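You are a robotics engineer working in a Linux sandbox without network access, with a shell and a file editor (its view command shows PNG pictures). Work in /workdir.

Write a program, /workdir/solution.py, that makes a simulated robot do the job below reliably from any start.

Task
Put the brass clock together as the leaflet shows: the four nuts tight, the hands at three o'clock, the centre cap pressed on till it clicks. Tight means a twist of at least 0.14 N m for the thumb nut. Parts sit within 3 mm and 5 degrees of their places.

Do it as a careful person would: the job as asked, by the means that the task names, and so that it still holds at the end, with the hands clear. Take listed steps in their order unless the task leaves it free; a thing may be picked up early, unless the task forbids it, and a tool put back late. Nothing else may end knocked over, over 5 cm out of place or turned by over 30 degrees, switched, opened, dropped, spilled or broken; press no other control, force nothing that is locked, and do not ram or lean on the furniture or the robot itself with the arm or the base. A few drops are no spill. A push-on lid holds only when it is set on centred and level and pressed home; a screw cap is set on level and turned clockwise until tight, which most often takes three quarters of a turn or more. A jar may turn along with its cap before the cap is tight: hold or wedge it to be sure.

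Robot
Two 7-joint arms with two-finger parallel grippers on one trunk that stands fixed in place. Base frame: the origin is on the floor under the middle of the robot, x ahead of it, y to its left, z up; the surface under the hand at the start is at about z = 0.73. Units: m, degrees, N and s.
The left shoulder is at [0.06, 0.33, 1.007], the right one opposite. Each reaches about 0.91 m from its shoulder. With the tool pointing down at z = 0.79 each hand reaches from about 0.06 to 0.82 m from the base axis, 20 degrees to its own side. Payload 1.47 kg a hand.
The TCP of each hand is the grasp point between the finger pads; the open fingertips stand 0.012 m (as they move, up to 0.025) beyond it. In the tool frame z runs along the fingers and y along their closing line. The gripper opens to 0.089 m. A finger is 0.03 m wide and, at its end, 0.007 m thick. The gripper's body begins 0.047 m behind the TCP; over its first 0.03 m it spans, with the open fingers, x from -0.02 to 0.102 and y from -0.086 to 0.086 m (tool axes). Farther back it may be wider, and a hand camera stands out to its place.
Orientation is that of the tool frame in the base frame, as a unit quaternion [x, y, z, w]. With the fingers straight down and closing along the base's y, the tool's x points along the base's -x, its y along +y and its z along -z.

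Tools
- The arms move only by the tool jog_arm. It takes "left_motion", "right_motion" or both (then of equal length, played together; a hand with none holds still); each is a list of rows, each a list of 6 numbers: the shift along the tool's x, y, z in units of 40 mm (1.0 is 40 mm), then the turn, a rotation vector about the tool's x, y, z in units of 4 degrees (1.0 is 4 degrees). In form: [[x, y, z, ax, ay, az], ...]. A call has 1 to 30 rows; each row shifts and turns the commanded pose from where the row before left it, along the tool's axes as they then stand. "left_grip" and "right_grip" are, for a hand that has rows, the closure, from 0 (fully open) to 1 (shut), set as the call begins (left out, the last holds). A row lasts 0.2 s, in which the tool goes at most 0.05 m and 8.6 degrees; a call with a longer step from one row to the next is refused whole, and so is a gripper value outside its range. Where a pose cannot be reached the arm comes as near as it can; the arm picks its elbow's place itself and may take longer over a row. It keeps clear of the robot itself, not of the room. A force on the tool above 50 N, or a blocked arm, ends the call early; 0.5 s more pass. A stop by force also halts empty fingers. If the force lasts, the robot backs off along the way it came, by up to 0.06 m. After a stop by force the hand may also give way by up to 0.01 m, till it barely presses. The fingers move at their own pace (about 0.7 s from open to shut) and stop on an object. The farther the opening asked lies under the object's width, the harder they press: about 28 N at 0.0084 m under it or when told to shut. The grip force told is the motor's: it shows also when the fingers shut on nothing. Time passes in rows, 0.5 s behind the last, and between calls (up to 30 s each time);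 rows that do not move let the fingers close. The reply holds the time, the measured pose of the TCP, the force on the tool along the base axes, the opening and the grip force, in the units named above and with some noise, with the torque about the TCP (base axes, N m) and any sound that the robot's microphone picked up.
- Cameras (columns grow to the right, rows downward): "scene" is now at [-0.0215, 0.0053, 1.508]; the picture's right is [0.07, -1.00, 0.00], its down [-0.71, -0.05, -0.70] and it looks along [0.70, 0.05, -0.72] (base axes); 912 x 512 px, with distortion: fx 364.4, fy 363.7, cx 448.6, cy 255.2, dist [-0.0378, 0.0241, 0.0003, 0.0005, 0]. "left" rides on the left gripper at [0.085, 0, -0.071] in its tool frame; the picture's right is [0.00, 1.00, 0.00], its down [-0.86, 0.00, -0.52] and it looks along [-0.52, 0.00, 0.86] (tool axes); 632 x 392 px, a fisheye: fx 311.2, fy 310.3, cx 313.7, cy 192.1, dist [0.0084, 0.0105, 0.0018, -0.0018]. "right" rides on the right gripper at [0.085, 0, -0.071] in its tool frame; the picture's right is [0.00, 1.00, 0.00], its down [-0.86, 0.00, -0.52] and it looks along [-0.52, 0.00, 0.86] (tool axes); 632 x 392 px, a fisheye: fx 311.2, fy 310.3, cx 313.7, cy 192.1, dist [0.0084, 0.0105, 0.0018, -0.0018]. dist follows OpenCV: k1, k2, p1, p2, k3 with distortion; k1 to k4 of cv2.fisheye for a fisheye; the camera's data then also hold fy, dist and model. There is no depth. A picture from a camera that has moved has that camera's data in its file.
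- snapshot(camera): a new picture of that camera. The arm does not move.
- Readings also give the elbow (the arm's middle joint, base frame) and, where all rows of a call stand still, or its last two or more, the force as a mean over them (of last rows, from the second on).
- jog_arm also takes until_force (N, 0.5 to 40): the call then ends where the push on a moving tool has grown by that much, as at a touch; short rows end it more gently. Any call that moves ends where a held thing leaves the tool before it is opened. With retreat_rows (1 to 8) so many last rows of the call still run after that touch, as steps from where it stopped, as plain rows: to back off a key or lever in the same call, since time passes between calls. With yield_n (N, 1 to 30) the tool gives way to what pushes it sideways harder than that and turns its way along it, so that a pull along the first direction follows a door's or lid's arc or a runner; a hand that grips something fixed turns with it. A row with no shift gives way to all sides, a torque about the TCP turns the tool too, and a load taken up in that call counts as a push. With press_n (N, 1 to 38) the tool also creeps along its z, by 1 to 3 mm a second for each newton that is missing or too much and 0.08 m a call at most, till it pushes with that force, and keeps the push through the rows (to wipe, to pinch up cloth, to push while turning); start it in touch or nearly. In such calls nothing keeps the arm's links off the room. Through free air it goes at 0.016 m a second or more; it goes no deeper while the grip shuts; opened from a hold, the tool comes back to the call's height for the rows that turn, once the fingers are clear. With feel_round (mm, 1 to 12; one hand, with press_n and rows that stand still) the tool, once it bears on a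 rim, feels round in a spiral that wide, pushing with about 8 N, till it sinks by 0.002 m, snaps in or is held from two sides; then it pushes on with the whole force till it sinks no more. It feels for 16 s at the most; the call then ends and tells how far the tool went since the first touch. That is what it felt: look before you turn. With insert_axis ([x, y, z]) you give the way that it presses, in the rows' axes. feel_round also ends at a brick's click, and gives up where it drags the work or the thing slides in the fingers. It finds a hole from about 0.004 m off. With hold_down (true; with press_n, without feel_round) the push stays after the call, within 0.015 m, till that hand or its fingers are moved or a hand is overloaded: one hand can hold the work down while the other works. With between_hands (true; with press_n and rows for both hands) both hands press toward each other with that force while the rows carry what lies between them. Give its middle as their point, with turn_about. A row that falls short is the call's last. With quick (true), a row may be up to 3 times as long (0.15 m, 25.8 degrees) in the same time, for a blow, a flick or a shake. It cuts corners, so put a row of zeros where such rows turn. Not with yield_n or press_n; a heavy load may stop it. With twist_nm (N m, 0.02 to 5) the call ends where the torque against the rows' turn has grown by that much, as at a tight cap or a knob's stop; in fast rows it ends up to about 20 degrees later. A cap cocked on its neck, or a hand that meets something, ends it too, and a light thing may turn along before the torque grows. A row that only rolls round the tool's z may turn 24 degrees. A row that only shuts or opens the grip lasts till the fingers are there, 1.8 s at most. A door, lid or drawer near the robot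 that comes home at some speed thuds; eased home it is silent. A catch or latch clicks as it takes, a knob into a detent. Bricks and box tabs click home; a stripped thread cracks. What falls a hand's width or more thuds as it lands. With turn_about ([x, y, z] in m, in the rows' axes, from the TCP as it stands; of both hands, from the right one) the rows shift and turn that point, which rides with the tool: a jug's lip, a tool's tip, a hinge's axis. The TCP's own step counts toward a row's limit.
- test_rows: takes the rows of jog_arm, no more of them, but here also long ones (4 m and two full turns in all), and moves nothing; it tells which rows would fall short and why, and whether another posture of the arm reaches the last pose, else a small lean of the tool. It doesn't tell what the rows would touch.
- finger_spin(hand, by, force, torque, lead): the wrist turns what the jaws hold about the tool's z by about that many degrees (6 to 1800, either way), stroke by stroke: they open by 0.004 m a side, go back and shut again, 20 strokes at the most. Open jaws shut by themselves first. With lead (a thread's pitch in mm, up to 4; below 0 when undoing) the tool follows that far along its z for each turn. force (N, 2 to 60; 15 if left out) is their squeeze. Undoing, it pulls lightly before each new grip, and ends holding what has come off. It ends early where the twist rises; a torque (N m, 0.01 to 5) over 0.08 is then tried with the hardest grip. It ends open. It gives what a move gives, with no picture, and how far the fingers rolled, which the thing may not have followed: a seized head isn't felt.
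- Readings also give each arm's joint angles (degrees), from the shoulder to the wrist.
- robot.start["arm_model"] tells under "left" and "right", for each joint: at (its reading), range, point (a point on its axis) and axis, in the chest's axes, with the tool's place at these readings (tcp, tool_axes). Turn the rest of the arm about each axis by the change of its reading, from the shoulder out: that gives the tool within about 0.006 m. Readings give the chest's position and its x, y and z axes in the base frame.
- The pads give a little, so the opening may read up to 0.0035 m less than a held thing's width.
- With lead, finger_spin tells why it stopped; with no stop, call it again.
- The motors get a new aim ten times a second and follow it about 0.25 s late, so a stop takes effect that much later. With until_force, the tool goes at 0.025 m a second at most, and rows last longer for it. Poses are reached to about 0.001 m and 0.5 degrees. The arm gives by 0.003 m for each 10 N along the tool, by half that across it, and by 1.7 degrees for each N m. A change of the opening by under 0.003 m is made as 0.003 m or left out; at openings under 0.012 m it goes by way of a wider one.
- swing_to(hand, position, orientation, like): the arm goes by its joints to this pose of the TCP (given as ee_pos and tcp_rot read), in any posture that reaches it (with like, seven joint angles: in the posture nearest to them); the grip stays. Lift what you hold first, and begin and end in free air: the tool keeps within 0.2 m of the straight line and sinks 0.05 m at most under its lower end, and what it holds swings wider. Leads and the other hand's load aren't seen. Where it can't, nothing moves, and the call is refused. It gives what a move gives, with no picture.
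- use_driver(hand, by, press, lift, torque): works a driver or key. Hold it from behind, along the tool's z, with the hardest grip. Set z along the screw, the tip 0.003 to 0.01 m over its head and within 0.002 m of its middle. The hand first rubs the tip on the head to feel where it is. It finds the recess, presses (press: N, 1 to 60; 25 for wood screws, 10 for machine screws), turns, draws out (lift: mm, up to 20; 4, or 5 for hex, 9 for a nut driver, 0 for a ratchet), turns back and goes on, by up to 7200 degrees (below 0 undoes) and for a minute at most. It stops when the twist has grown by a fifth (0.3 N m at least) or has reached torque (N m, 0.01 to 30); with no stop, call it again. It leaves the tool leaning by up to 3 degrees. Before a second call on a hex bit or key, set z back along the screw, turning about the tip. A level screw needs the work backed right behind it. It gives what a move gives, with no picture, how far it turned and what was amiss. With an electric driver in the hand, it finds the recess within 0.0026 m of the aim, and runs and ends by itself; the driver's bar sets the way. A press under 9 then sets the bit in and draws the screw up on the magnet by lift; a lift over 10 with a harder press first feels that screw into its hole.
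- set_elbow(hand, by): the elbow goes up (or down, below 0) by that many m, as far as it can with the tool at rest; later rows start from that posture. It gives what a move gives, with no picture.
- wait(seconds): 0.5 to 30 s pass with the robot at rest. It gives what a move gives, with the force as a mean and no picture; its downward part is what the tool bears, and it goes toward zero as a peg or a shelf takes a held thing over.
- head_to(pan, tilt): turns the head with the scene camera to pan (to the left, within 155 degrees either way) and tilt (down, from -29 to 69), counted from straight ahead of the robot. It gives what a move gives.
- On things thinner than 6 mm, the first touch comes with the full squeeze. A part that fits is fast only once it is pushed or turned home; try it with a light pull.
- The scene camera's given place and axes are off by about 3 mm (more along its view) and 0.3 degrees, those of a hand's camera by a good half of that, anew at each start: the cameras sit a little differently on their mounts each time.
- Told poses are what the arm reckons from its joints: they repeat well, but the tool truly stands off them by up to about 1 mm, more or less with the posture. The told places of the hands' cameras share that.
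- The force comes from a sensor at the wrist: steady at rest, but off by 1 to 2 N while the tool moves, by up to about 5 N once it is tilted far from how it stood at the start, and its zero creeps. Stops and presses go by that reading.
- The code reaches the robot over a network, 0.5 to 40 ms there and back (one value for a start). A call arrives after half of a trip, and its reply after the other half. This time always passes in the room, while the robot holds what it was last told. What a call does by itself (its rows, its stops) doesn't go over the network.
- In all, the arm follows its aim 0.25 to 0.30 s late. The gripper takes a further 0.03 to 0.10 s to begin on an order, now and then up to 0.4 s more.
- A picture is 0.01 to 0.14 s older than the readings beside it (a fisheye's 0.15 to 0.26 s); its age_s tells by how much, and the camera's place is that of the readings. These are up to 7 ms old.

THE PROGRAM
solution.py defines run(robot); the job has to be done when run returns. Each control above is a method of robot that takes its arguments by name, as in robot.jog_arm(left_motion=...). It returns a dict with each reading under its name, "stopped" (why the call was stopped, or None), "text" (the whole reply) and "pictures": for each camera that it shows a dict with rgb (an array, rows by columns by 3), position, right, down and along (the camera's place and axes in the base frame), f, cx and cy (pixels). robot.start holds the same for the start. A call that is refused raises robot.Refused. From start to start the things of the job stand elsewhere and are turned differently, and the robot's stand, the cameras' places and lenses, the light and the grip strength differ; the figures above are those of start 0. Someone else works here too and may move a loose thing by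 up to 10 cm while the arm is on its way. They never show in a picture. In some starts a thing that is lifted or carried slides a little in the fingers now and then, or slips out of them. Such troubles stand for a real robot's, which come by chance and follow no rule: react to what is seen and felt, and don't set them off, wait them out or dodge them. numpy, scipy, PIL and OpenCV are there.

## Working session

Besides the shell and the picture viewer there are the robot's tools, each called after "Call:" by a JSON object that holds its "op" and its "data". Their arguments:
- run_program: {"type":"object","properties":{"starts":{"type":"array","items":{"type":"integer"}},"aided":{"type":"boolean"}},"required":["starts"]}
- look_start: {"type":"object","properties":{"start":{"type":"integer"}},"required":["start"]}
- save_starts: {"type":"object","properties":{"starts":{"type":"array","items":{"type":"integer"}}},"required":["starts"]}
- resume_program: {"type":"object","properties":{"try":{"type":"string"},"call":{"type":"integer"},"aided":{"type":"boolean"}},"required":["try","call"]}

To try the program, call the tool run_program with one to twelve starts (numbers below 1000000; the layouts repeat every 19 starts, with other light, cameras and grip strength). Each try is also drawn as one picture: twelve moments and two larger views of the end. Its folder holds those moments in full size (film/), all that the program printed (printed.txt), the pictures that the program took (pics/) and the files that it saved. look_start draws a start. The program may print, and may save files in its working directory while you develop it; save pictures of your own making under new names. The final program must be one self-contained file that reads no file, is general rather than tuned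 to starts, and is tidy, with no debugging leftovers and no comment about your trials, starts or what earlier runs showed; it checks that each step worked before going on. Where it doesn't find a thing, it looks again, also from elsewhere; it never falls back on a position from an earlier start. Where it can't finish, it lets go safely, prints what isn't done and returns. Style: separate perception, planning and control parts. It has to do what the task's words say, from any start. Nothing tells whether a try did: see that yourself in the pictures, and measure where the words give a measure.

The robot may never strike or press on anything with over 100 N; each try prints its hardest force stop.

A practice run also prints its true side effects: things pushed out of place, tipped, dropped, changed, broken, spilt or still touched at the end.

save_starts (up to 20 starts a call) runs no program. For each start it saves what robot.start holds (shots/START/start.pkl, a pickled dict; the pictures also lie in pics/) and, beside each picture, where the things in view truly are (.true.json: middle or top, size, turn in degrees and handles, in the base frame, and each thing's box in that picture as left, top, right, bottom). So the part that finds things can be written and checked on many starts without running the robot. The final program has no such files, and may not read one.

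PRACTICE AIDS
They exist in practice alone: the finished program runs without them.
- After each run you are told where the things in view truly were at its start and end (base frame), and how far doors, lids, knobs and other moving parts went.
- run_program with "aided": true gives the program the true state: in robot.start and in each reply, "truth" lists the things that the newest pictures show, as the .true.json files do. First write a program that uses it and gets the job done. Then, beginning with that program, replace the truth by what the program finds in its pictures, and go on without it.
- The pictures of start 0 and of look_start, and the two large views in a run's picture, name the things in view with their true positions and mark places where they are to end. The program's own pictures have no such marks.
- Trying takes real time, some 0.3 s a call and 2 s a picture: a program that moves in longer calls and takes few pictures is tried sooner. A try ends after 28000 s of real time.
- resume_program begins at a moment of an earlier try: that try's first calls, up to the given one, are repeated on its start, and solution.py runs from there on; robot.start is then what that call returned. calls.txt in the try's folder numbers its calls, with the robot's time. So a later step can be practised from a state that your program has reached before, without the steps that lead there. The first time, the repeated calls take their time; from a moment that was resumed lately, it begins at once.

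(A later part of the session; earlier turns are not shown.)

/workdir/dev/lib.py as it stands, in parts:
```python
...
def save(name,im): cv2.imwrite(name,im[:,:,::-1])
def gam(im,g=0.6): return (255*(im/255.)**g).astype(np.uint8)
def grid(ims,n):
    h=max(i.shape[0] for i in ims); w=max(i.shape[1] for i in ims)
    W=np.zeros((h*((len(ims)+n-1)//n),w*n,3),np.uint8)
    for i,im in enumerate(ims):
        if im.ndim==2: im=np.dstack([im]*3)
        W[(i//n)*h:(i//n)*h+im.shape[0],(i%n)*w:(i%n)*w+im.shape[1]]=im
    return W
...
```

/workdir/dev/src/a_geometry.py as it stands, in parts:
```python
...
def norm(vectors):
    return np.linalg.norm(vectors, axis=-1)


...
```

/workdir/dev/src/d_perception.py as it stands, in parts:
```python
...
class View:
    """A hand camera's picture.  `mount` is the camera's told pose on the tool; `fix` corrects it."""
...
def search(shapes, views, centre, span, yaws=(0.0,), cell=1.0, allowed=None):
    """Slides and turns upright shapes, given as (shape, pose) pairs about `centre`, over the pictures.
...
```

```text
start 7: the program crashed; ended at 2818 s after 1875 calls; force stops 0; side effects: skel collet is still touched; picture: runs/019_start7/film.png
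truly, at the start (base frame, m): clock back plate middle [0.73, 0.059, 0.783], turned -107.0 degrees; spring barrel middle [0.693, 0.422, 0.767], turned -92.0 degrees; escape wheel middle [0.597, 0.335, 0.767], turned -92.0 degrees; clock anchor middle [0.6, 0.422, 0.767], turned -92.0 degrees; large clock wheel middle [0.69, 0.327, 0.767], turned -92.0 degrees; medium clock wheel middle [0.687, 0.242, 0.767], turned -92.0 degrees; hour wheel middle [0.594, 0.255, 0.752], turned -92.0 degrees; clock pillar middle [0.63, -0.104, 0.767], turned -83.0 degrees; clock pillar middle [0.635, -0.149, 0.767], turned -83.0 degrees; clock pillar middle [0.641, -0.194, 0.767], turned -83.0 degrees; clock pillar middle [0.646, -0.239, 0.767], turned -83.0 degrees; hour hand middle [0.632, -0.29, 0.748], turned -83.0 degrees; minute hand middle [0.643, -0.329, 0.748], turned -83.0 degrees; clock front plate middle [0.784, -0.121, 0.752], turned -89.0 degrees; clock dial middle [0.814, -0.263, 0.739], turned -87.0 degrees; thumb nut middle [0.572, -0.111, 0.75], turned -83.0 degrees
truly, at the end (base frame, m): clock back plate middle [0.616, 0.018, 0.783], turned -93.0 degrees; spring barrel middle [0.578, 0.038, 0.769], turned -140.0 degrees; escape wheel middle [0.641, 0.008, 0.769], turned -108.0 degrees; clock anchor middle [0.651, 0.036, 0.769], turned -106.0 degrees; large clock wheel middle [0.608, 0.019, 0.769], turned -123.0 degrees; medium clock wheel middle [0.619, -0.012, 0.769], turned -138.0 degrees; hour wheel middle [0.608, 0.019, 0.803], turned -48.0 degrees; clock pillar middle [0.672, 0.074, 0.769], turned -63.0 degrees; clock pillar middle [0.667, -0.042, 0.769], turned -84.0 degrees; clock pillar middle [0.549, 0.079, 0.769], turned -45.0 degrees; clock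 pillar middle [0.543, -0.036, 0.769], turned -63.0 degrees; hour hand middle [0.608, 0.004, 0.815], turned 177.0 degrees; minute hand middle [0.772, -0.402, 0.734], turned -92.0 degrees; clock front plate middle [0.615, 0.019, 0.796], turned -93.0 degrees; clock dial middle [0.607, 0.019, 0.8], turned -93.0 degrees; thumb nut middle [0.673, 0.074, 0.801], turned -92.0 degrees
^^^^
  File "solution.py", line 1297, in travel
    arm.move(target, opening, pace=20.0 if self.load_of(arm) else 30.0)
    ~~~~~~~~^^^^^^^^^^^^^^^^^^^^^^^^^^^^^^^^^^^^^^^^^^^^^^^^^^^^^^^^^^^
  File "solution.py", line 1166, in move
    return self.move(target, opening, pace)
           ~~~~~~~~~^^^^^^^^^^^^^^^^^^^^^^^
  File "solution.py", line 1166, in move
    return self.move(target, opening, pace)
           ~~~~~~~~~^^^^^^^^^^^^^^^^^^^^^^^
  File "solution.py", line 1166, in move
    return self.move(target, opening, pace)
           ~~~~~~~~~^^^^^^^^^^^^^^^^^^^^^^^
  [Previous line repeated 974 more times]
  File "solution.py", line 1165, in move
    self.move(frame(tool_axes(halfway), (start + target)[:3, 3] / 2), opening, pace)
    ~~~~~~~~~^^^^^^^^^^^^^^^^^^^^^^^^^^^^^^^^^^^^^^^^^^^^^^^^^^^^^^^^^^^^^^^^^^^^^^^
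  File "solution.py", line 1172, in move
    if self.follow(poses[first:first + 30], opening):
       ~~~~~~~~~~~^^^^^^^^^^^^^^^^^^^^^^^^^^^^^^^^^^
  File "solution.py", line 1155, in follow
    self.note(self.robot.jog_arm(**options))
              ~~~~~~~~~~~~~~~~~~^^^^^^^^^^^
  File "solution.py", line 1753, in call
    r = getattr(self._r, name)(**kw)
    ~~~~~~~~~^^^^^^^^^^^^^^^^^^^^^^^^^^^^^^^^^^^^^^^^^^^^^^^^^^^^^^^^^^^^^^^^^^^^^^^^^^^^^^^^^^^^
    for chunk in iterable:
                 ^^^^^^^^
    yield from _iterencode_dict(o, _current_indent_level)
    yield from chunks
    yield from chunks
    yield from chunks
    yield buf + _floatstr(value)
                ~~~~~~~~~^^^^^^^
RecursionError: maximum recursion depth exceeded

start 8: the program ran to its end; ended at 1931 s after 1247 calls; force stops 0; side effects: skel dial is still touched; picture: runs/019_start8/film.png
truly, at the start (base frame, m): clock back plate middle [0.742, 0.081, 0.783], turned -86.0 degrees; spring barrel middle [0.718, 0.425, 0.767], turned -88.0 degrees; escape wheel middle [0.628, 0.332, 0.767], turned -88.0 degrees; clock anchor middle [0.626, 0.419, 0.767], turned -88.0 degrees; large clock wheel middle [0.721, 0.33, 0.767], turned -88.0 degrees; medium clock wheel middle [0.724, 0.245, 0.767], turned -88.0 degrees; hour wheel middle [0.63, 0.252, 0.752], turned -88.0 degrees; clock pillar middle [0.655, -0.088, 0.767], turned -89.0 degrees; clock pillar middle [0.656, -0.133, 0.767], turned -89.0 degrees; clock pillar middle [0.657, -0.178, 0.767], turned -89.0 degrees; clock pillar middle [0.657, -0.223, 0.767], turned -89.0 degrees; hour hand middle [0.638, -0.273, 0.748], turned -89.0 degrees; minute hand middle [0.645, -0.314, 0.748], turned -89.0 degrees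; clock front plate middle [0.8, -0.137, 0.752], turned -87.0 degrees; clock dial middle [0.764, -0.301, 0.739], turned -101.0 degrees; thumb nut middle [0.597, -0.089, 0.75], turned -89.0 degrees
truly, at the end (base frame, m): clock back plate middle [0.616, 0.019, 0.783], turned -88.0 degrees; spring barrel middle [0.718, 0.425, 0.767], turned -88.0 degrees; escape wheel middle [0.628, 0.332, 0.767], turned -88.0 degrees; clock anchor middle [0.626, 0.419, 0.767], turned -88.0 degrees; large clock wheel middle [0.721, 0.33, 0.767], turned -88.0 degrees; medium clock wheel middle [0.724, 0.245, 0.767], turned -88.0 degrees; hour wheel middle [0.63, 0.252, 0.752], turned -88.0 degrees; clock pillar middle [0.655, -0.088, 0.767], turned -89.0 degrees; clock pillar middle [0.656, -0.133, 0.767], turned -89.0 degrees; clock pillar middle [0.657, -0.178, 0.767], turned -89.0 degrees; clock pillar middle [0.657, -0.223, 0.767], turned -89.0 degrees; hour hand middle [0.638, -0.273, 0.748], turned -89.0 degrees; minute hand middle [0.645, -0.314, 0.748], turned -89.0 degrees; clock front plate middle [0.616, 0.019, 0.75], turned -87.0 degrees; clock dial middle [0.618, -0.028, 0.866], turned -88.0 degrees; thumb nut middle [0.597, -0.089, 0.75], turned -89.0 degrees
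s
Setback: the pillar 1 is not where it was
GAVE UP pillar 1
Setback: the pillar 2 is not where it was
Setback: the pillar 2 is not where it was
Setback: the pillar 2 is not where it was
Setback: the pillar 2 is not where it was
Setback: the pillar 2 is not where it was
GAVE UP pillar 2
Setback: the pillar 3 is not where it was
Setback: the pillar 3 is not where it was
Setback: the pillar 3 is not where it was
Setback: the pillar 3 is not where it was
Setback: the pillar 3 is not where it was
GAVE UP pillar 3
Setback: the pillar 4 is not where it was
Setback: the pillar 4 is not where it was
Setback: the pillar 4 is not where it was
Setback: the pillar 4 is not where it was
Setback: the pillar 4 is not where it was
GAVE UP pillar 4
Setback: the back plate is not where it was
Setback: the front plate is not where it was
Setback: the front plate is not where it was
Setback: the front plate is not where it was
Setback: the front plate is not where it was
GAVE UP front plate
Setback: the nut 1 is not where it was
Setback: no arm can carry the nut 1
Setback: no arm can carry the nut 1
Setback: no arm can carry the nut 1
Setback: no arm can carry the nut 1
GAVE UP nut 1
Setback: the nut 2 is not where it was
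Setback: no arm can carry the nut 2
Setback: no arm can carry the nut 2
Setback: no arm can carry the nut 2
Setback: no arm can carry the nut 2
GAVE UP nut 2
Setback: the nut 3 is not where it was
Setback: no arm can carry the nut 3
Setback: no arm can carry the nut 3
Setback: no arm can carry the nut 3
Setback: no arm can carry the nut 3
GAVE UP nut 3
Setback: the nut 4 is not where it was
Setback: the nut 4 is not where it was
Setback: the nut 4 is not where it was
Setback: the nut 4 is not where it was
Setback: the nut 4 is not where it was
GAVE UP nut 4
Setback: the back plate is not where it was
Setback: the back plate is not where it was
Setback: the back plate is not where it was
Setback: the back plate is not where it was
Setback: the back plate is not where it was
GAVE UP dial
Setback: there is no room for the dial
Setback: there is no room for the dial
Setback: there is no room for the dial
Setback: there is no room for the dial
Setback: there is no room for the dial
Setback: there is no room for the dial
Setback: there is no room for the dial
Setback: there is no room for the dial
Setback: there is no room for the dial
Setback: there is no room for the dial
Not done: dial, hour wheel, hour hand, minute hand, set hands, cap, press cap, check hands

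start 9: the program ran to its end; ended at 1648 s after 770 calls; force stops 0; side effects: none; picture: runs/019_start9/film.png
truly, at the start (base frame, m): clock back plate middle [0.701, 0.041, 0.783], turned -94.0 degrees; spring barrel middle [0.667, 0.406, 0.767], turned -83.0 degrees; escape wheel middle [0.587, 0.305, 0.767], turned -83.0 degrees; clock anchor middle [0.575, 0.391, 0.767], turned -83.0 degrees; large clock wheel middle [0.679, 0.312, 0.767], turned -83.0 degrees; medium clock wheel middle [0.69, 0.228, 0.767], turned -83.0 degrees; hour wheel middle [0.597, 0.226, 0.752], turned -83.0 degrees; clock pillar middle [0.656, -0.098, 0.767], turned -87.0 degrees; clock pillar middle [0.658, -0.143, 0.767], turned -87.0 degrees; clock pillar middle [0.661, -0.188, 0.767], turned -87.0 degrees; clock pillar middle [0.663, -0.233, 0.767], turned -87.0 degrees; hour hand middle [0.646, -0.283, 0.748], turned -87.0 degrees; minute hand middle [0.654, -0.323, 0.748], turned -87.0 degrees; clock front plate middle [0.819, -0.139, 0.752], turned -86.0 degrees; clock dial middle [0.772, -0.312, 0.739], turned -97.0 degrees; thumb nut middle [0.598, -0.101, 0.75], turned -87.0 degrees
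truly, at the end (base frame, m): clock back plate middle [0.617, 0.02, 0.783], turned -88.0 degrees; spring barrel middle [0.579, 0.036, 0.769], turned -119.0 degrees; escape wheel middle [0.643, 0.011, 0.769], turned -97.0 degrees; clock anchor middle [0.651, 0.04, 0.769], turned -102.0 degrees; large clock wheel middle [0.61, 0.02, 0.769], turned -98.0 degrees; medium clock wheel middle [0.624, -0.01, 0.769], turned -113.0 degrees; hour wheel middle [0.61, 0.02, 0.803], turned -22.0 degrees; clock pillar middle [0.67, 0.079, 0.769], turned -81.0 degrees; clock pillar middle [0.674, -0.037, 0.769], turned -83.0 degrees; clock pillar middle [0.546, 0.075, 0.769], turned -67.0 degrees; clock pillar middle [0.549, -0.041, 0.769], turned -59.0 degrees; hour hand middle [0.611, 0.004, 0.815], turned -178.0 degrees; minute hand middle [0.631, 0.02, 0.823], turned -87.0 degrees; clock front plate middle [0.617, 0.019, 0.796], turned -88.0 degrees; clock dial middle [0.61, 0.019, 0.8], turned -88.0 degrees; thumb nut middle [0.67, 0.079, 0.801], turned -90.0 degrees
Setback: the anchor does not go on
The clock is together.

start 10: the program ran to its end; ended at 1586 s after 810 calls; force stops 0; side effects: none; picture: runs/019_start10/film.png
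truly, at the start (base frame, m): clock back plate middle [0.735, 0.058, 0.783], turned -106.0 degrees; spring barrel middle [0.831, 0.396, 0.767], turned -122.0 degrees; escape wheel middle [0.704, 0.369, 0.767], turned -122.0 degrees; clock anchor middle [0.751, 0.443, 0.767], turned -122.0 degrees; large clock wheel middle [0.781, 0.315, 0.767], turned -122.0 degrees; medium clock wheel middle [0.735, 0.243, 0.767], turned -122.0 degrees; hour wheel middle [0.662, 0.301, 0.752], turned -122.0 degrees; clock pillar middle [0.653, -0.142, 0.767], turned -94.0 degrees; clock pillar middle [0.651, -0.187, 0.767], turned -94.0 degrees; clock pillar middle [0.648, -0.232, 0.767], turned -94.0 degrees; clock pillar middle [0.645, -0.277, 0.767], turned -94.0 degrees; hour hand middle [0.622, -0.325, 0.748], turned -94.0 degrees; minute hand middle [0.626, -0.366, 0.748], turned -94.0 degrees; clock front plate middle [0.789, -0.124, 0.752], turned -92.0 degrees; clock dial middle [0.762, -0.296, 0.739], turned -77.0 degrees; thumb nut middle [0.595, -0.139, 0.75], turned -94.0 degrees
truly, at the end (base frame, m): clock back plate middle [0.622, 0.004, 0.783], turned -87.0 degrees; spring barrel middle [0.583, 0.019, 0.769], turned -142.0 degrees; escape wheel middle [0.649, -0.004, 0.769], turned -141.0 degrees; clock anchor middle [0.657, 0.025, 0.769], turned -101.0 degrees; large clock wheel middle [0.615, 0.004, 0.769], turned -142.0 degrees; medium clock wheel middle [0.629, -0.026, 0.769], turned -157.0 degrees; hour wheel middle [0.615, 0.003, 0.803], turned -62.0 degrees; clock pillar middle [0.674, 0.065, 0.769], turned -79.0 degrees; clock pillar middle [0.68, -0.051, 0.769], turned -94.0 degrees; clock pillar middle [0.55, 0.058, 0.769], turned -81.0 degrees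; clock pillar middle [0.556, -0.058, 0.769], turned -78.0 degrees; hour hand middle [0.616, -0.011, 0.815], turned -177.0 degrees; minute hand middle [0.636, 0.005, 0.823], turned -87.0 degrees; clock front plate middle [0.622, 0.004, 0.796], turned -87.0 degrees; clock dial middle [0.615, 0.004, 0.8], turned -87.0 degrees; thumb nut middle [0.595, -0.139, 0.75], turned -94.0 degrees
Setback: the anchor does not go on
Setback: no arm can carry the nut 1
Setback: no arm can carry the nut 1
Setback: no arm can carry the nut 1
Setback: no arm can carry the nut 1
Setback: no arm can carry the nut 1
GAVE UP nut 1
Setback: the hour hand does not go on
The clock is together.

start 11: the program ran to its end; ended at 1678 s after 867 calls; force stops 0; side effects: none; picture: runs/019_start11/film.png
truly, at the start (base frame, m): clock back plate middle [0.712, 0.041, 0.783], turned -99.0 degrees; spring barrel middle [0.699, 0.412, 0.767], turned -85.0 degrees; escape wheel middle [0.615, 0.313, 0.767], turned -85.0 degrees; clock anchor middle [0.606, 0.4, 0.767], turned -85.0 degrees; large clock wheel middle [0.708, 0.317, 0.767], turned -85.0 degrees; medium clock wheel middle [0.716, 0.233, 0.767], turned -85.0 degrees; hour wheel middle [0.622, 0.234, 0.752], turned -85.0 degrees; clock pillar middle [0.643, -0.114, 0.767], turned -91.0 degrees; clock pillar middle [0.642, -0.159, 0.767], turned -91.0 degrees; clock pillar middle [0.642, -0.204, 0.767], turned -91.0 degrees; clock pillar middle [0.641, -0.249, 0.767], turned -91.0 degrees; hour hand middle [0.62, -0.298, 0.748], turned -91.0 degrees; minute hand middle [0.626, -0.339, 0.748], turned -91.0 degrees; clock front plate middle [0.824, -0.141, 0.752], turned -84.0 degrees; clock dial middle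 [0.766, -0.311, 0.739], turned -74.0 degrees; thumb nut middle [0.585, -0.113, 0.75], turned -91.0 degrees
truly, at the end (base frame, m): clock back plate middle [0.624, 0.004, 0.783], turned -91.0 degrees; spring barrel middle [0.586, 0.022, 0.769], turned -121.0 degrees; escape wheel middle [0.65, -0.006, 0.769], turned -122.0 degrees; clock anchor middle [0.662, 0.024, 0.769], turned -26.0 degrees; large clock wheel middle [0.617, 0.004, 0.769], turned -121.0 degrees; medium clock wheel middle [0.628, -0.026, 0.769], turned -118.0 degrees; hour wheel middle [0.616, 0.004, 0.803], turned -28.0 degrees; clock pillar middle [0.679, 0.061, 0.769], turned -80.0 degrees; clock pillar middle [0.678, -0.055, 0.769], turned -79.0 degrees; clock pillar middle [0.555, 0.062, 0.769], turned -65.0 degrees; clock pillar middle [0.553, -0.053, 0.769], turned -81.0 degrees; hour hand middle [0.616, -0.011, 0.815], turned 179.0 degrees; minute hand middle [0.638, 0.003, 0.823], turned -91.0 degrees; clock front plate middle [0.623, 0.004, 0.796], turned -91.0 degrees; clock dial middle [0.616, 0.004, 0.8], turned -91.0 degrees; thumb nut middle [0.584, -0.112, 0.75], turned -91.0 degrees
Setback: the anchor does not go on
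Setback: the anchor does not go on
Setback: the left arm was stopped: stopped in row 2 (left hand): the held thing left the tool; the commanded pose is now the measured one
Setback: the anchor is not where it was
Setback: the anchor is not where it was
GAVE UP anchor
Setback: the left arm was stopped: stopped in row 7 (left hand): the held thing left the tool; the commanded pose is now the measured one
Setback: no arm can carry the nut 1
Setback: no arm can carry the nut 1
Setback: no arm can carry the nut 1
Setback: no arm can carry the nut 1
GAVE UP nut 1
The clock is together.

start 12: the program ran to its end; ended at 1537 s after 777 calls; force stops 0; side effects: none; picture: runs/019_start12/film.png
truly, at the start (base frame, m): clock back plate middle [0.799, 0.042, 0.783], turned -76.0 degrees; spring barrel middle [0.719, 0.403, 0.767], turned -86.0 degrees; escape wheel middle [0.633, 0.306, 0.767], turned -86.0 degrees; clock anchor middle [0.627, 0.393, 0.767], turned -86.0 degrees; large clock wheel middle [0.726, 0.308, 0.767], turned -86.0 degrees; medium clock wheel middle [0.732, 0.223, 0.767], turned -86.0 degrees; hour wheel middle [0.639, 0.227, 0.752], turned -86.0 degrees; clock pillar middle [0.645, -0.084, 0.767], turned -89.0 degrees; clock pillar middle [0.646, -0.129, 0.767], turned -89.0 degrees; clock pillar middle [0.646, -0.174, 0.767], turned -89.0 degrees; clock pillar middle [0.647, -0.219, 0.767], turned -89.0 degrees; hour hand middle [0.628, -0.269, 0.748], turned -89.0 degrees; minute hand middle [0.635, -0.309, 0.748], turned -89.0 degrees; clock front plate middle [0.776, -0.145, 0.752], turned -86.0 degrees; clock dial middle [0.859, -0.295, 0.739], turned -84.0 degrees; thumb nut middle [0.587, -0.085, 0.75],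 turned -89.0 degrees
truly, at the end (base frame, m): clock back plate middle [0.607, 0.034, 0.783], turned -90.0 degrees; spring barrel middle [0.568, 0.051, 0.769], turned -119.0 degrees; escape wheel middle [0.633, 0.025, 0.769], turned -119.0 degrees; clock anchor middle [0.642, 0.053, 0.769], turned -103.0 degrees; large clock wheel middle [0.599, 0.034, 0.769], turned -120.0 degrees; medium clock wheel middle [0.612, 0.004, 0.769], turned -116.0 degrees; hour wheel middle [0.599, 0.033, 0.803], turned -25.0 degrees; clock pillar middle [0.661, 0.092, 0.769], turned -81.0 degrees; clock pillar middle [0.661, -0.024, 0.769], turned -83.0 degrees; clock pillar middle [0.537, 0.091, 0.769], turned -66.0 degrees; clock pillar middle [0.537, -0.025, 0.769], turned -80.0 degrees; hour hand middle [0.6, 0.019, 0.815], turned 180.0 degrees; minute hand middle [0.621, 0.033, 0.823], turned -90.0 degrees; clock front plate middle [0.607, 0.033, 0.796], turned -90.0 degrees; clock dial middle [0.599, 0.033, 0.8], turned -90.0 degrees; thumb nut middle [0.661, 0.092, 0.801], turned 39.0 degrees
Setback: the jaws did not close on the nut 3
Setback: the nut 3 is not where it was
Setback: the nut 3 is not where it was
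Setback: the nut 3 is not where it was
Setback: the nut 3 is not where it was
GAVE UP nut 3
The clock is together.
```

```bash
cd /workdir; du -sh runs; for s in 1 2 3 4 5 6 7 8 9 10 11 12; do echo "--- $s"; grep -E "survey [a-z]|calibrated|way " runs/019_start$s/notes.txt | sed 's/^c[0-9]* //' | awk '/survey/{printf "%s ", $(NF-1); next} {print}' | head -4 | cut -c1-200; done
```

```text
1.7G	runs
--- 1
s1.00 s1.00 s0.86 s0.84 s0.88 s0.82 survey v5 calibrated left [-2.08 -0.03 0.79] [-0.38 0.34 0.02] (783.67 58.28 746.00 yaw 11.88) s0.85 n2787 [0.88 0.82 0.84]
v5 way (616.00 4.00 746.00 yaw 0.00)
v12 calibrated right [-0.17 -0.63 0.26] [-0.19 0.05 0.04] (619.30 2.73 746.00 yaw 3.11) s0.45 n2783 [0.89 0.19 0.28]
v18 calibrated right [-0.03 -0.61 0.16] [-0.19 0.23 0.14] (619.86 1.88 746.00 yaw 3.11) s0.47 n2785 [0.86 0.25 0.30]
--- 2
s0.95 s0.71 s0.81 s0.78 s0.79 s0.86 survey v5 calibrated left [-0.89 -0.28 -1.43] [-0.21 0.10 0.04] (775.67 78.37 745.99 yaw 1.74) s0.84 n2774 [0.88 0.82 0.82]
v5 way (608.00 20.00 745.99 yaw 0.00)
v12 calibrated right [-0.16 -0.20 -1.42] [-0.03 0.16 0.10] (605.89 20.61 745.99 yaw 0.60) s0.44 n2786 [0.74 0.20 0.37]
v18 calibrated right [-0.06 -0.35 -3.02] [-0.06 0.27 0.17] (607.02 20.61 745.99 yaw 0.58) s0.77 n2785 [0.84 0.82 0.66]
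--- 3
s1.00 s0.99 s0.77 s0.89 s0.87 s0.69 survey v5 calibrated left [0.03 -0.42 0.62] [-0.14 -0.04 0.04] (748.94 65.07 746.00 yaw -9.49) s0.83 n2800 [0.89 0.79 0.80]
v5 way (608.00 20.00 746.00 yaw 0.00)
v12 calibrated right [-0.67 -1.19 1.91] [0.01 0.10 0.06] (608.66 20.35 746.01 yaw -1.67) s0.86 n2780 [0.88 0.90 0.81]
--- 4
s0.98 s0.67 s0.85 s0.89 s0.90 s0.73 survey v5 calibrated left [-0.77 0.41 3.00] [-0.17 0.05 -0.42] (794.46 45.68 746.01 yaw 3.29) s0.81 n2784 [0.88 0.79 0.76]
v5 way (616.00 4.00 746.01 yaw 0.00)
v12 calibrated right [-0.96 1.16 -1.82] [-0.23 0.10 0.05] (618.38 2.85 745.99 yaw 2.04) s0.85 n2784 [0.84 0.91 0.81]
--- 5
s0.51 s0.91 s0.84 s0.89 s0.87 s0.78 survey v5 calibrated left [-0.97 -1.97 1.84] [-0.05 0.02 -0.03] (702.80 39.72 746.01 yaw 9.52) s0.82 n2803 [0.87 0.81 0.78]
v5 way (608.00 20.00 746.01 yaw 0.00)
v12 calibrated right [-0.36 0.39 -1.77] [-0.23 0.19 0.13] (609.31 22.24 745.99 yaw 2.73) s0.44 n2780 [0.89 0.25 0.18]
v18 calibrated right [-0.49 0.47 -1.70] [-0.22 0.24 0.16] (609.17 22.02 745.99 yaw 2.72) s0.47 n2780 [0.89 0.31 0.20]
--- 6
s0.77 s0.99 s0.83 s0.85 s0.89 s0.79 survey v5 calibrated left [-0.08 -1.11 -1.75] [0.03 0.11 0.07] (691.03 58.77 745.99 yaw -2.10) s0.85 n2779 [0.89 0.82 0.84]
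v5 way (608.00 20.00 745.99 yaw 0.00)
v12 calibrated right [-0.65 -1.03 -0.84] [-0.18 0.19 0.10] (609.68 20.00 746.00 yaw 0.29) s0.83 n2784 [0.83 0.89 0.78]
--- 7
s1.00 s0.99 s0.76 s0.81 s0.87 s0.69 survey v5 calibrated left [-0.32 -1.44 3.47] [-0.14 0.03 0.07] (723.68 61.86 746.02 yaw -16.72) s0.78 n2821 [0.86 0.72 0.76]
v5 way (608.00 20.00 746.02 yaw 0.00)
v12 calibrated right [0.21 -1.07 3.34] [-0.24 0.08 0.05] (608.02 19.15 746.01 yaw -2.51) s0.83 n2780 [0.87 0.84 0.78]
--- 8
s0.52 s0.35 s0.18 s0.53 s0.32 s0.84 s0.22 s0.54 s0.92 s0.81 s0.86 s0.88 s0.88 survey v11 calibrated left [-0.39 -1.48 -1.24] [-0.19 0.14 0.10] (734.20 80.60 746.00 yaw 4.21) s0.82 n2769 [0.90 0.77 0.8
v11 way (608.00 20.00 746.00 yaw 0.00)
v18 calibrated right [-1.11 -1.66 4.16] [-0.04 0.21 0.19] (608.37 18.57 746.02 yaw 2.60) s0.83 n2783 [0.87 0.83 0.78]
--- 9
s0.99 s0.99 s0.81 s0.81 s0.86 s0.84 survey v5 calibrated left [0.07 -0.73 -0.66] [0.02 0.16 0.11] (694.07 42.12 746.00 yaw -4.12) s0.84 n2765 [0.90 0.83 0.79]
v5 way (608.00 20.00 746.00 yaw 0.00)
v12 calibrated right [-0.54 -0.30 1.68] [-0.31 0.16 0.13] (608.57 19.21 746.01 yaw 1.02) s0.83 n2780 [0.83 0.90 0.78]
--- 10
s0.57 s0.99 s0.78 s0.84 s0.86 s0.80 survey v5 calibrated left [0.55 -0.14 -3.06] [-0.15 -0.10 0.02] (726.93 58.65 745.99 yaw -15.75) s0.81 n2820 [0.88 0.78 0.78]
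v5 way (671.46 46.32 745.99 yaw -7.87) (616.00 4.00 745.99 yaw 0.00)
v12 calibrated right [-0.78 -0.47 2.31] [-0.36 0.03 0.06] (616.84 4.58 746.01 yaw 2.71) s0.83 n2779 [0.84 0.87 0.76]
--- 11
s0.80 s1.00 s0.90 s0.83 s0.88 s0.84 survey v5 calibrated left [0.24 -0.79 -1.68] [-0.11 0.06 0.07] (704.42 42.64 745.99 yaw -9.08) s0.86 n2785 [0.91 0.80 0.86]
v5 way (616.00 4.00 745.99 yaw 0.00)
v12 calibrated right [-0.71 -0.91 -0.14] [-0.25 0.15 0.10] (617.10 4.57 746.00 yaw -1.16) s0.86 n2782 [0.88 0.89 0.82]
--- 12
s0.57 s0.98 s0.84 s0.86 s0.83 s0.74 survey v5 calibrated left [-0.01 -0.09 -2.94] [-0.18 0.06 -0.13] (791.29 41.06 745.99 yaw 13.84) s0.83 n2781 [0.87 0.82 0.79]
v5 way (600.00 36.00 745.99 yaw 0.00)
v12 calibrated right [0.22 0.25 -0.98] [-0.32 0.22 0.12] (599.50 34.53 746.00 yaw 0.27) s0.86 n2783 [0.88 0.90 0.79]
```

```bash
cd /workdir; for s in 1 2 3 4 5 6 7 8 9 10 11 12; do echo "--- $s: $(grep -c . runs/019_start$s/notes.txt)"; grep -E "LOST|SOUND|left the" runs/019_start$s/notes.txt | cut -c1-150; done; echo; grep -B7 -A4 LOST runs/019_start4/notes.txt | cut -c1-190;  grep -B7 -A12 LOST runs/019_start6/notes.txt | cut -c1-190
```

```text
--- 1: 456
c1166 v139   SOUND heard: snap
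--- 2: 152
--- 3: 262
--- 4: 646
c404 v64 SETBACK the right arm was stopped: stopped in row 6 (right hand): the held thing left the tool; the commanded pose is now the measured one
c406 v64 LOST nut 2 (610.26 -155.28 770.51 yaw 0.31)
c569 v82 LOST dial (618.99 3.10 804.01 yaw 1.68)
c1197 v140   SOUND heard: snap
--- 5: 655
c1662 v251   SOUND heard: snap
--- 6: 267
c535 v51 SETBACK the right arm was stopped: stopped in row 7 (right hand): the held thing left the tool; the commanded pose is now the measured one
c537 v51 LOST pillar 2 (637.29 -143.87 772.62 yaw -0.11)
--- 7: 385
c603 v86 LOST dial (608.83 19.58 797.55 yaw -2.96)
--- 8: 304
--- 9: 304
c759 v111   SOUND heard: snap
--- 10: 324
c799 v108   SOUND heard: snap
--- 11: 332
c183 v19 SETBACK the left arm was stopped: stopped in row 2 (left hand): the held thing left the tool; the commanded pose is now the measured one
c184 v19 LOST anchor (659.85 25.03 847.69 yaw -107.58)
c536 v75   SOUND heard: thud
c536 v75 SETBACK the left arm was stopped: stopped in row 7 (left hand): the held thing left the tool; the commanded pose is now the measured one
c537 v75 LOST nut 1 (583.97 -112.19 853.40 yaw -0.78)
c858 v121   SOUND heard: snap
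--- 12: 290
c768 v119   SOUND heard: snap

c386 v62 SETBACK no arm can carry the nut 1
c386 v62 GAVE UP nut 1
c392 v62 == done tighten nut 1 t=602
c395 v63 take nut 2 right yaw 30 lean 0 (610.10 -155.52 743.25 yaw 0.31) s0.88 n73 [-0.85 -0.85 -0.01]
c403 v64   gripped w 22.0 off [0.23 0.04 -0.42] F [1.00 -0.90 2.30] (610.07 -155.32 743.28 yaw 0.31) s0.91 n70 moved [-0.03 0.19 0.03]
c403 v64   in hand [-0.25 -0.11 21.59] plan [0.00 0.00 21.20]
c404 v64 SETBACK the right arm was stopped: stopped in row 6 (right hand): the held thing left the tool; the commanded pose is now the measured one
c406 v64 LOST nut 2 (610.26 -155.28 770.51 yaw 0.31)
c423 v68 find nut 2 (697.75 61.66 730.01 yaw -0.00) s0.51 n75 was (610.26 -155.28 730.00 yaw 0.31)
c423 v68 SETBACK no arm can carry the nut 2
c425 v68 SETBACK no arm can carry the nut 2
c427 v68 SETBACK no arm can carry the nut 2
--
c556 v82   insert [0.63 0.13 0.02] from [0.33 0.43 13.31] to [0.33 0.73 10.31] True F [0.10 -0.20 0.00]
c558 v82   insert [0.64 -0.08 -0.08] from [0.23 -0.47 13.11] to [0.43 -0.07 10.51] True F [-0.10 -0.20 0.10]
c560 v82   insert [-1.08 0.23 -0.07] from [-1.17 -0.17 13.31] to [-1.07 0.03 10.61] True F [0.20 -0.10 0.30]
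c562 v82   insert [-0.60 -0.67 -0.35] from [-0.27 -0.87 13.51] to [0.03 -0.87 10.51] True F [0.20 -0.10 0.30]
c564 v82   insert [-0.77 -0.47 0.05] from [-1.27 -0.77 13.31] to [-0.87 -0.47 10.51] True F [0.40 0.00 0.20]
c566 v82   insert [-0.45 0.59 0.03] from [-1.17 0.43 13.21] to [-0.77 0.83 10.51] True F [0.10 -0.30 0.50]
c567 v82 SETBACK the dial does not go on
c569 v82 LOST dial (618.99 3.10 804.01 yaw 1.68)
c586 v86 find dial (994.00 176.00 730.00 yaw 0.00) s0.00 n0 was (618.99 3.10 730.00 yaw 1.68)
c586 v86 SETBACK no arm can carry the dial
c588 v86 SETBACK no arm can carry the dial
c590 v86 SETBACK no arm can carry the dial
c521 v49   clock (610.92 18.56 745.99 yaw -0.64) s0.76 n449 [0.79 -0.20 -0.01]
c521 v49   seated 0.97 75 (-0.22 -0.27 0.86 yaw 0.00)
c521 v49 == done pillar 1 t=730
c526 v50 take pillar 2 right yaw 15 lean 0 (637.88 -143.94 743.06 yaw -0.11) s1.00 n74 [0.50 -0.49 0.03]
c534 v51   gripped w 14.8 off [0.29 -0.69 0.07] F [0.50 0.20 0.70] (637.37 -143.26 743.08 yaw -0.11) s0.81 n57 moved [-0.51 0.68 0.04]
c534 v51   in hand [-0.56 -0.12 11.28] plan [0.00 0.00 11.40]
c535 v51 SETBACK the right arm was stopped: stopped in row 7 (right hand): the held thing left the tool; the commanded pose is now the measured one
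c537 v51 LOST pillar 2 (637.29 -143.87 772.62 yaw -0.11)
c554 v55 find pillar 2 (855.43 -318.29 730.01 yaw -0.00) s0.27 n79 was (637.29 -143.87 730.00 yaw -0.11)
c557 v56 take pillar 2 right yaw 45 lean 0 (634.44 -148.17 730.03 yaw -0.11) s0.52 n54 [-2.85 -4.31 0.03]
c565 v57   gripped w 15.1 off [-0.02 -0.24 -0.36] F [0.40 -0.20 0.90] (633.71 -148.36 730.01 yaw -0.11) s0.43 n35 moved [-0.73 -0.19 0.01]
c565 v57   in hand [-0.64 -0.14 11.76] plan [-0.00 0.00 11.40]
c570 v58   hold 0.54 unmoved 0.22 ref 0.43 57 [-4.24 -0.08 -2.54] [0.29 6.65 0.02]
c570 v58   clock (611.64 18.52 745.71 yaw -0.66) s0.75 n523 [0.72 -0.04 -0.29]
c574 v59   hold 0.59 unmoved 0.53 ref 0.43 59 [-0.13 0.00 0.16] [0.17 0.24 -0.00]
c574 v59   clock (611.42 18.51 745.45 yaw -0.64) s0.83 n483 [-0.22 -0.00 -0.55]
c578 v59   insert [0.00 0.00 0.00] from [0.07 -0.35 58.97] to [-0.13 -0.45 46.77] True F [0.60 -0.20 0.80]
c580 v59   insert [0.05 0.25 -0.00] from [-0.43 0.55 49.17] to [-0.13 -0.15 46.07] True F [0.90 -0.50 0.60]
c582 v59   insert [0.61 -0.30 0.00] from [0.67 -0.75 49.07] to [1.17 -0.45 45.67] True F [0.90 -0.30 0.50]
c584 v59   insert [0.64 -0.08 -0.00] from [0.17 -0.15 49.27] to [0.47 -0.25 45.57] True F [0.80 -0.20 0.50]
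```

```bash
cd /workdir; cat >> dev/lib.py <<'E'
def rv(run,i):
    d=pickle.load(open(glob.glob('/workdir/runs/'+('%03d_*'%run if isinstance(run,int) else '%03d_start%d'%run))[0]+'/v%03d.pkl'%i,'rb')); pic=dict(d['meta']); pic['rgb']=cv2.imdecode(d['png'],1)
    v=View(pic,d['tool'],d['mount'],d['fix'],d['opening']); v.d=d; v.poses=d['poses']; v.pic=pic; return v
def nviews(run): return len(glob.glob('/workdir/runs/%03d_start%d/v*.pkl'%run))
def raw(run,i): return pickle.load(open('/workdir/runs/%03d_start%d/v%03d.pkl'%(*run,i),'rb'))
def lab(im,t):
    im=im.copy(); cv2.putText(im,t,(3,14),0,0.45,(255,255,255),1,cv2.LINE_AA); return im
def tr(v,word): return [(t['name'],[round(1000*c) for c in t['centre']],t['yaw'],t['tilt']) for t in (v.d if hasattr(v,'d') else v)['truth'] or [] if word in t['name']]
E
cat > /tmp/a.py <<'E'
exec(open('/workdir/dev/lib.py').read())
ims=[]
for s,ii in ((4,(64,65,68)),(6,(51,52,56)),(11,(75,76,79))):
    for i in ii:
        v=rv((19,s),i); ims.append(lab(gam(v.rgb,0.8),'%d/%d'%(s,i))[:, 50:580]); print(s,i,tr(v,'nut' if s!=6 else 'pillar'))
save('pics/a.png',grid(ims,3))
E
python /tmp/a.py; grep -B6 -A3 "LOST nut" runs/019_start11/notes.txt | cut -c1-170; for x in "4 404" "6 535" "11 536"; do set -- $x; grep -A1 -E "^($2|$(($2+1))) " runs/019_start$1/log.txt | grep -oE "^[0-9]+ .*|(left|right)_(ee_pos|grip_width|force): [^|]*|stopped.*" | tr '\n' ' '; echo; done
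```

```text
4 64 [('minute hand', [654, -335, 748], -90.0, 0), ('thumb nut', [609, -110, 750], -90.0, 0)]
4 65 [('minute hand', [654, -335, 748], -90.0, 0), ('thumb nut', [609, -110, 750], -90.0, 0)]
4 68 [('minute hand', [654, -335, 748], -90.0, 0), ('thumb nut', [609, -110, 750], -90.0, 0)]
6 51 [('clock pillar', [672, 76, 769], -81.0, 0), ('clock pillar', [637, -143, 767], -90.0, 1), ('clock pillar', [637, -188, 767], -90.0, 0), ('clock pillar', [637, -233, 767], -90.0, 0)]
6 52 [('clock pillar', [672, 76, 769], -81.0, 0), ('clock pillar', [637, -144, 767], -97.0, 0), ('clock pillar', [637, -188, 767], -90.0, 0), ('clock pillar', [637, -233, 767], -90.0, 0)]
6 56 [('clock pillar', [672, 76, 769], -81.0, 0), ('clock pillar', [637, -144, 767], -97.0, 0), ('clock pillar', [637, -188, 767], -90.0, 0), ('clock pillar', [637, -233, 767], -90.0, 0)]
11 75 [('minute hand', [626, -339, 748], -91.0, 0), ('thumb nut', [585, -113, 751], -91.0, 0)]
11 76 [('minute hand', [626, -339, 748], -91.0, 0), ('thumb nut', [584, -112, 750], -91.0, 0)]
11 79 [('minute hand', [626, -339, 748], -91.0, 0), ('thumb nut', [584, -112, 750], -91.0, 0)]
c521 v73 == done front plate t=788
c526 v74 take nut 1 left yaw -46 lean 0 (584.89 -112.79 743.09 yaw -0.78) s0.99 n73 [1.10 -0.67 -0.07]
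c534 v75   gripped w 21.2 off [0.62 0.05 0.64] F [-0.20 0.10 0.50] (584.76 -112.46 743.22 yaw -0.78) s0.89 n62 moved [-0.13 0.33 0.06]
c534 v75   in hand [-0.96 -0.15 20.50] plan [-0.00 -0.00 21.20]
c536 v75   SOUND heard: thud
c536 v75 SETBACK the left arm was stopped: stopped in row 7 (left hand): the held thing left the tool; the commanded pose is now the measured one
c537 v75 LOST nut 1 (583.97 -112.19 853.40 yaw -0.78)
c551 v79 find nut 1 (699.47 59.38 730.01 yaw -0.00) s0.47 n75 was (583.97 -112.19 730.00 yaw -0.78)
c551 v79 SETBACK no arm can carry the nut 1
c553 v79 SETBACK no arm can carry the nut 1
404 jog_arm {'right_motion': 7} left_ee_pos: [0.4999, 0.3599, 0.9601]  left_force: [0.0, 0.5, -0.4]  left_grip_width: 0.0156  right_ee_pos: [0.6103, -0.1554, 0.8004]  right_force: [0.5, 0.1, 0.2]  right_grip_width: 0.0  stopped in row 6 (right hand): the held thing left the tool; the commanded pose is now the measured one 405 wait {'seconds': 0.5} left_ee_pos: [0.4998, 0.3599, 0.9601]  left_force: [0.2, 0.6, 0.0]  left_grip_width: 0.0156  right_ee_pos: [0.6105, -0.1554, 0.8004]  right_force: [0.3, 0.4, 0.1]  right_grip_width: 0.0  
535 jog_arm {'right_motion': 7} left_ee_pos: [0.5001, 0.36, 0.9594]  left_force: [0.1, -1.0, 0.4]  left_grip_width: 0.0229  right_ee_pos: [0.6379, -0.1438, 0.8219]  right_force: [0.4, -0.1, 0.5]  right_grip_width: 0.0  stopped in row 7 (right hand): the held thing left the tool; the commanded pose is now the measured one 536 wait {'seconds': 0.5} left_ee_pos: [0.5001, 0.36, 0.9594]  left_force: [0.2, -1.0, 0.4]  left_grip_width: 0.0229  right_ee_pos: [0.638, -0.1439, 0.8219]  right_force: [0.7, 0.1, 0.5]  right_grip_width: 0.0  
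536 jog_arm {'left_motion': 7} left_ee_pos: [0.5846, -0.113, 0.8825]  left_force: [-0.3, 0.1, 0.7]  left_grip_width: 0.0  right_ee_pos: [0.5003, -0.3601, 0.9604]  right_force: [0.3, 0.2, 0.5]  right_grip_width: 0.0185  stopped in row 7 (left hand): the held thing left the tool; the commanded pose is now the measured one 537 wait {'seconds': 0.5} left_ee_pos: [0.5845, -0.113, 0.8822]  left_force: [-0.2, 0.4, 0.5]  left_grip_width: 0.0  right_ee_pos: [0.5003, -0.3602, 0.9604]  right_force: [0.1, 0.3, 0.5]  right_grip_width: 0.0185  
```

View /workdir/pics/a.png

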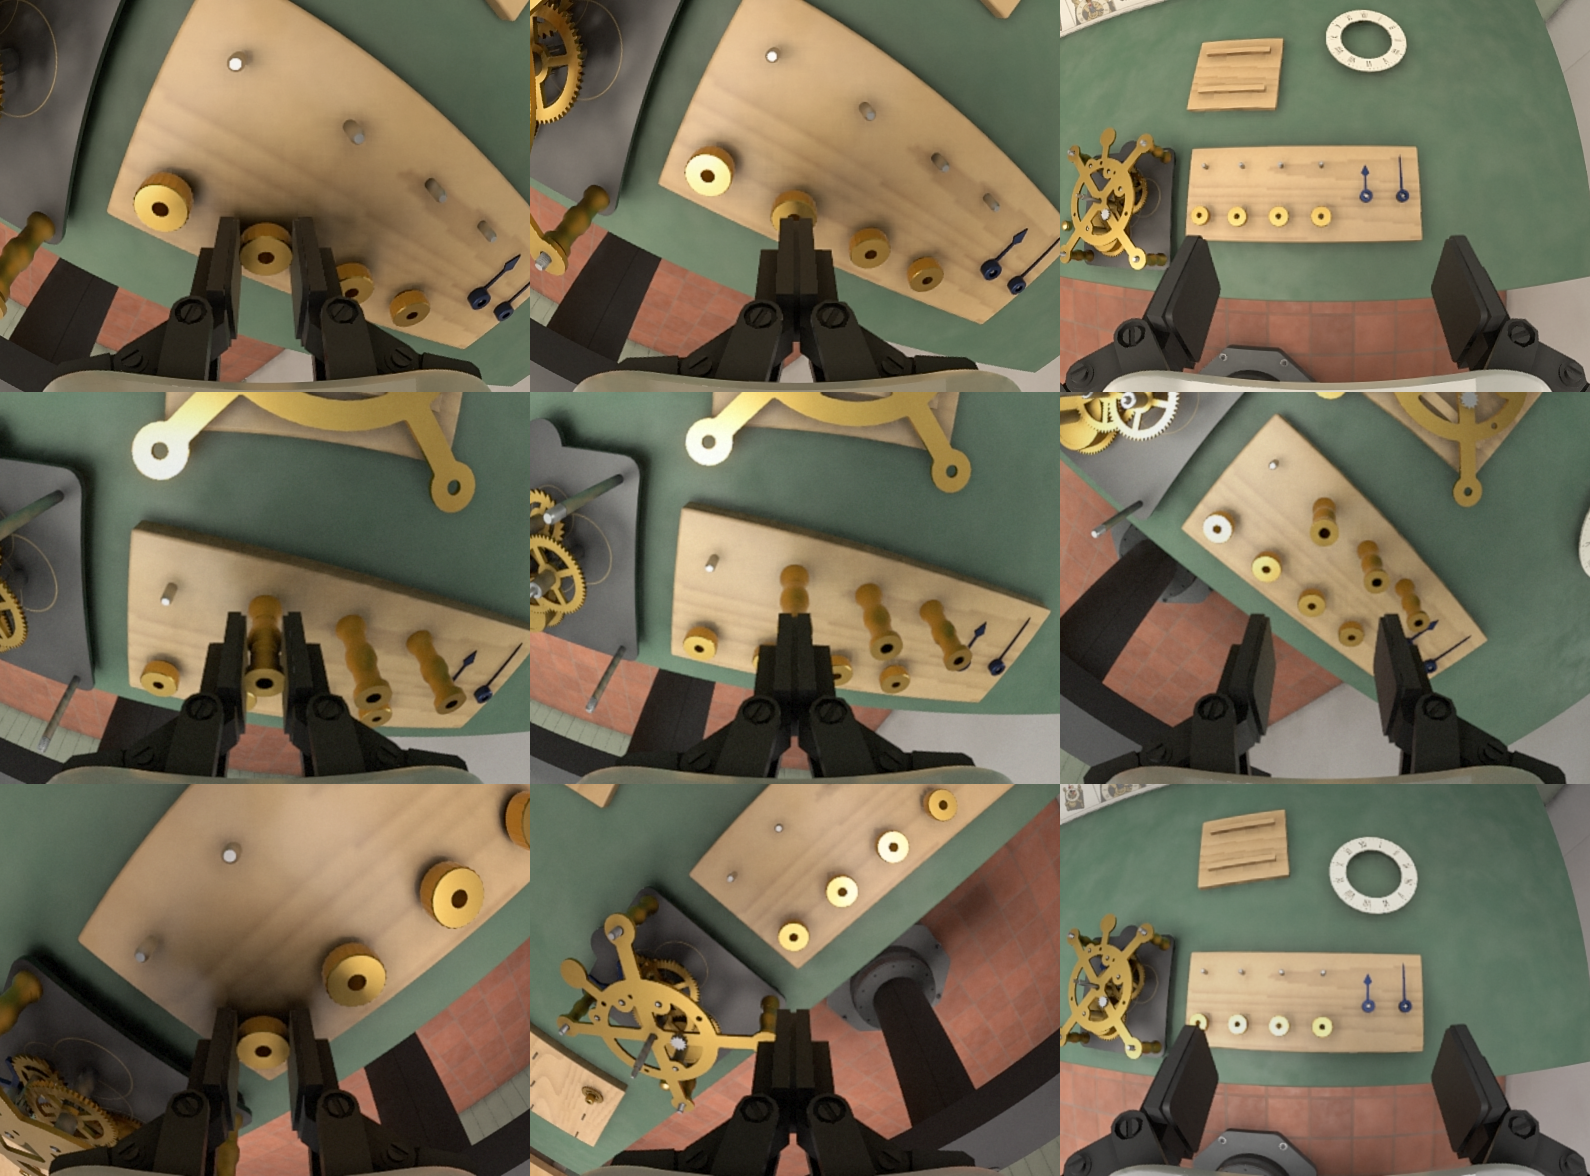

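```bash
cd /workdir; grep -A9 "take nut 3" runs/019_start12/notes.txt | head -12 | cut -c1-190; grep -A6 "take nut 2" runs/019_start5/notes.txt | head -7 | cut -c1-190; cat > /tmp/a.py <<'E'
exec(open('/workdir/dev/lib.py').read())
import re
ims=[]
for s,w in ((12,'take nut 3'),(5,'take nut 2')):
    i0=int(re.search(r'v(\d+) '+w,open('/workdir/runs/019_start%d/notes.txt'%s).read()).group(1))
    for i in (i0,i0+1,i0+2):
        v=rv((19,s),i); ims.append(lab(gam(v.rgb,0.8),'%d/%d'%(s,i))[:, 50:580])
save('pics/a.png',grid(ims,3))
# things that moved by themselves
for s in range(1,13):
    last={}
    for i in range(nviews((19,s))):
        d=raw((19,s),i)
        for t in d['truth'] or []:
            if t['name'] in ('clock pillar','thumb nut'): continue
            c=1000*np.array(t['centre']); k=t['name']
            if k in last and 6<norm(c-last[k])<150 and abs(c[2]-last[k][2])<4 and c[2]<790: print(s,i,k,last[k],c)
            last[k]=c
E
python /tmp/a.py
```

```text
c454 v73 take nut 3 right yaw 16 lean 0 (587.99 -175.44 743.08 yaw 0.94) s0.86 n74 [-0.28 -1.44 0.00]
c462 v74   gripped w 0.0 off [-0.55 0.11 -0.17] F [0.50 0.00 0.10] (596.39 -176.41 743.07 yaw 0.94) s0.20 n30 moved [8.40 -0.97 -0.00]
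c462 v74 SETBACK the jaws did not close on the nut 3
c469 v75 take nut 3 right yaw 31 lean 0 (589.04 -175.07 743.07 yaw 0.94) s0.04 n73 [1.05 0.37 -0.00]
c469 v75 SETBACK the nut 3 is not where it was
c484 v78 find fittings tray (616.13 -197.73 742.63 yaw 0.71) s1.00 n165 was (618.63 -196.01 743.08 yaw 0.94)
c484 v78 find nut 3 (982.00 -158.00 730.00 yaw 0.00) s0.00 n0 was (587.99 -175.44 743.08 yaw 0.94)
c487 v79 take nut 3 right yaw 31 lean 0 (589.05 -175.84 743.07 yaw 0.94) s0.04 n73 [1.06 -0.40 -0.00]
c487 v79 SETBACK the nut 3 is not where it was
c502 v82 find fittings tray (616.51 -197.90 742.61 yaw 0.72) s0.99 n165 was (618.63 -196.01 743.08 yaw 0.94)
c502 v82 find nut 3 (982.00 -157.00 730.00 yaw 0.00) s0.00 n0 was (587.99 -175.44 743.08 yaw 0.94)
c505 v83 take nut 3 right yaw 31 lean 0 (588.85 -175.22 743.07 yaw 0.94) s0.04 n73 [0.86 0.23 -0.00]
c793 v148 take nut 2 right yaw 24 lean 0 (594.19 -161.87 743.00 yaw -5.85) s0.89 n73 [-0.12 -0.53 -0.04]
c801 v149   gripped w 0.0 off [0.50 0.39 0.22] F [-0.10 -0.10 -0.20] (593.40 -156.25 743.04 yaw -5.85) s0.39 n18 moved [-0.79 5.62 0.00]
c801 v149 SETBACK the jaws did not close on the nut 2
c808 v150 take nut 2 right yaw 24 lean 0 (595.08 -161.16 743.04 yaw -5.85) s0.05 n73 [0.90 0.71 -0.00]
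c808 v150 SETBACK the nut 2 is not where it was
c823 v153 find fittings tray (617.34 -231.79 742.17 yaw -5.84) s0.99 n168 was (617.27 -231.55 743.04 yaw -5.85)
c823 v153 find nut 2 (688.54 82.52 730.01 yaw -0.00) s0.53 n75 was (594.19 -161.87 743.04 yaw -5.85)
3 10 clock back plate [757.  65. 783.] [616.  20. 783.]
4 83 clock back plate [625.   4. 783.] [632.  -1. 783.]
4 83 spring barrel [585.  20. 769.] [592.  15. 769.]
4 83 escape wheel [651.  -5. 769.] [658. -10. 769.]
4 83 clock anchor [659.  24. 769.] [666.  19. 769.]
4 83 large clock wheel [617.   3. 769.] [624.  -2. 769.]
4 83 medium clock wheel [630. -26. 769.] [637. -31. 769.]
5 10 clock back plate [710.  42. 783.] [616.  20. 783.]
6 10 clock back plate [698.  59. 783.] [616.  20. 783.]
7 10 clock back plate [730.  59. 783.] [616.  19. 783.]
8 16 clock back plate [742.  81. 783.] [616.  19. 783.]
9 10 clock back plate [701.  41. 783.] [616.  20. 783.]
10 10 clock back plate [735.  58. 783.] [624.   5. 783.]
11 10 clock back plate [712.  42. 783.] [624.   4. 783.]
```

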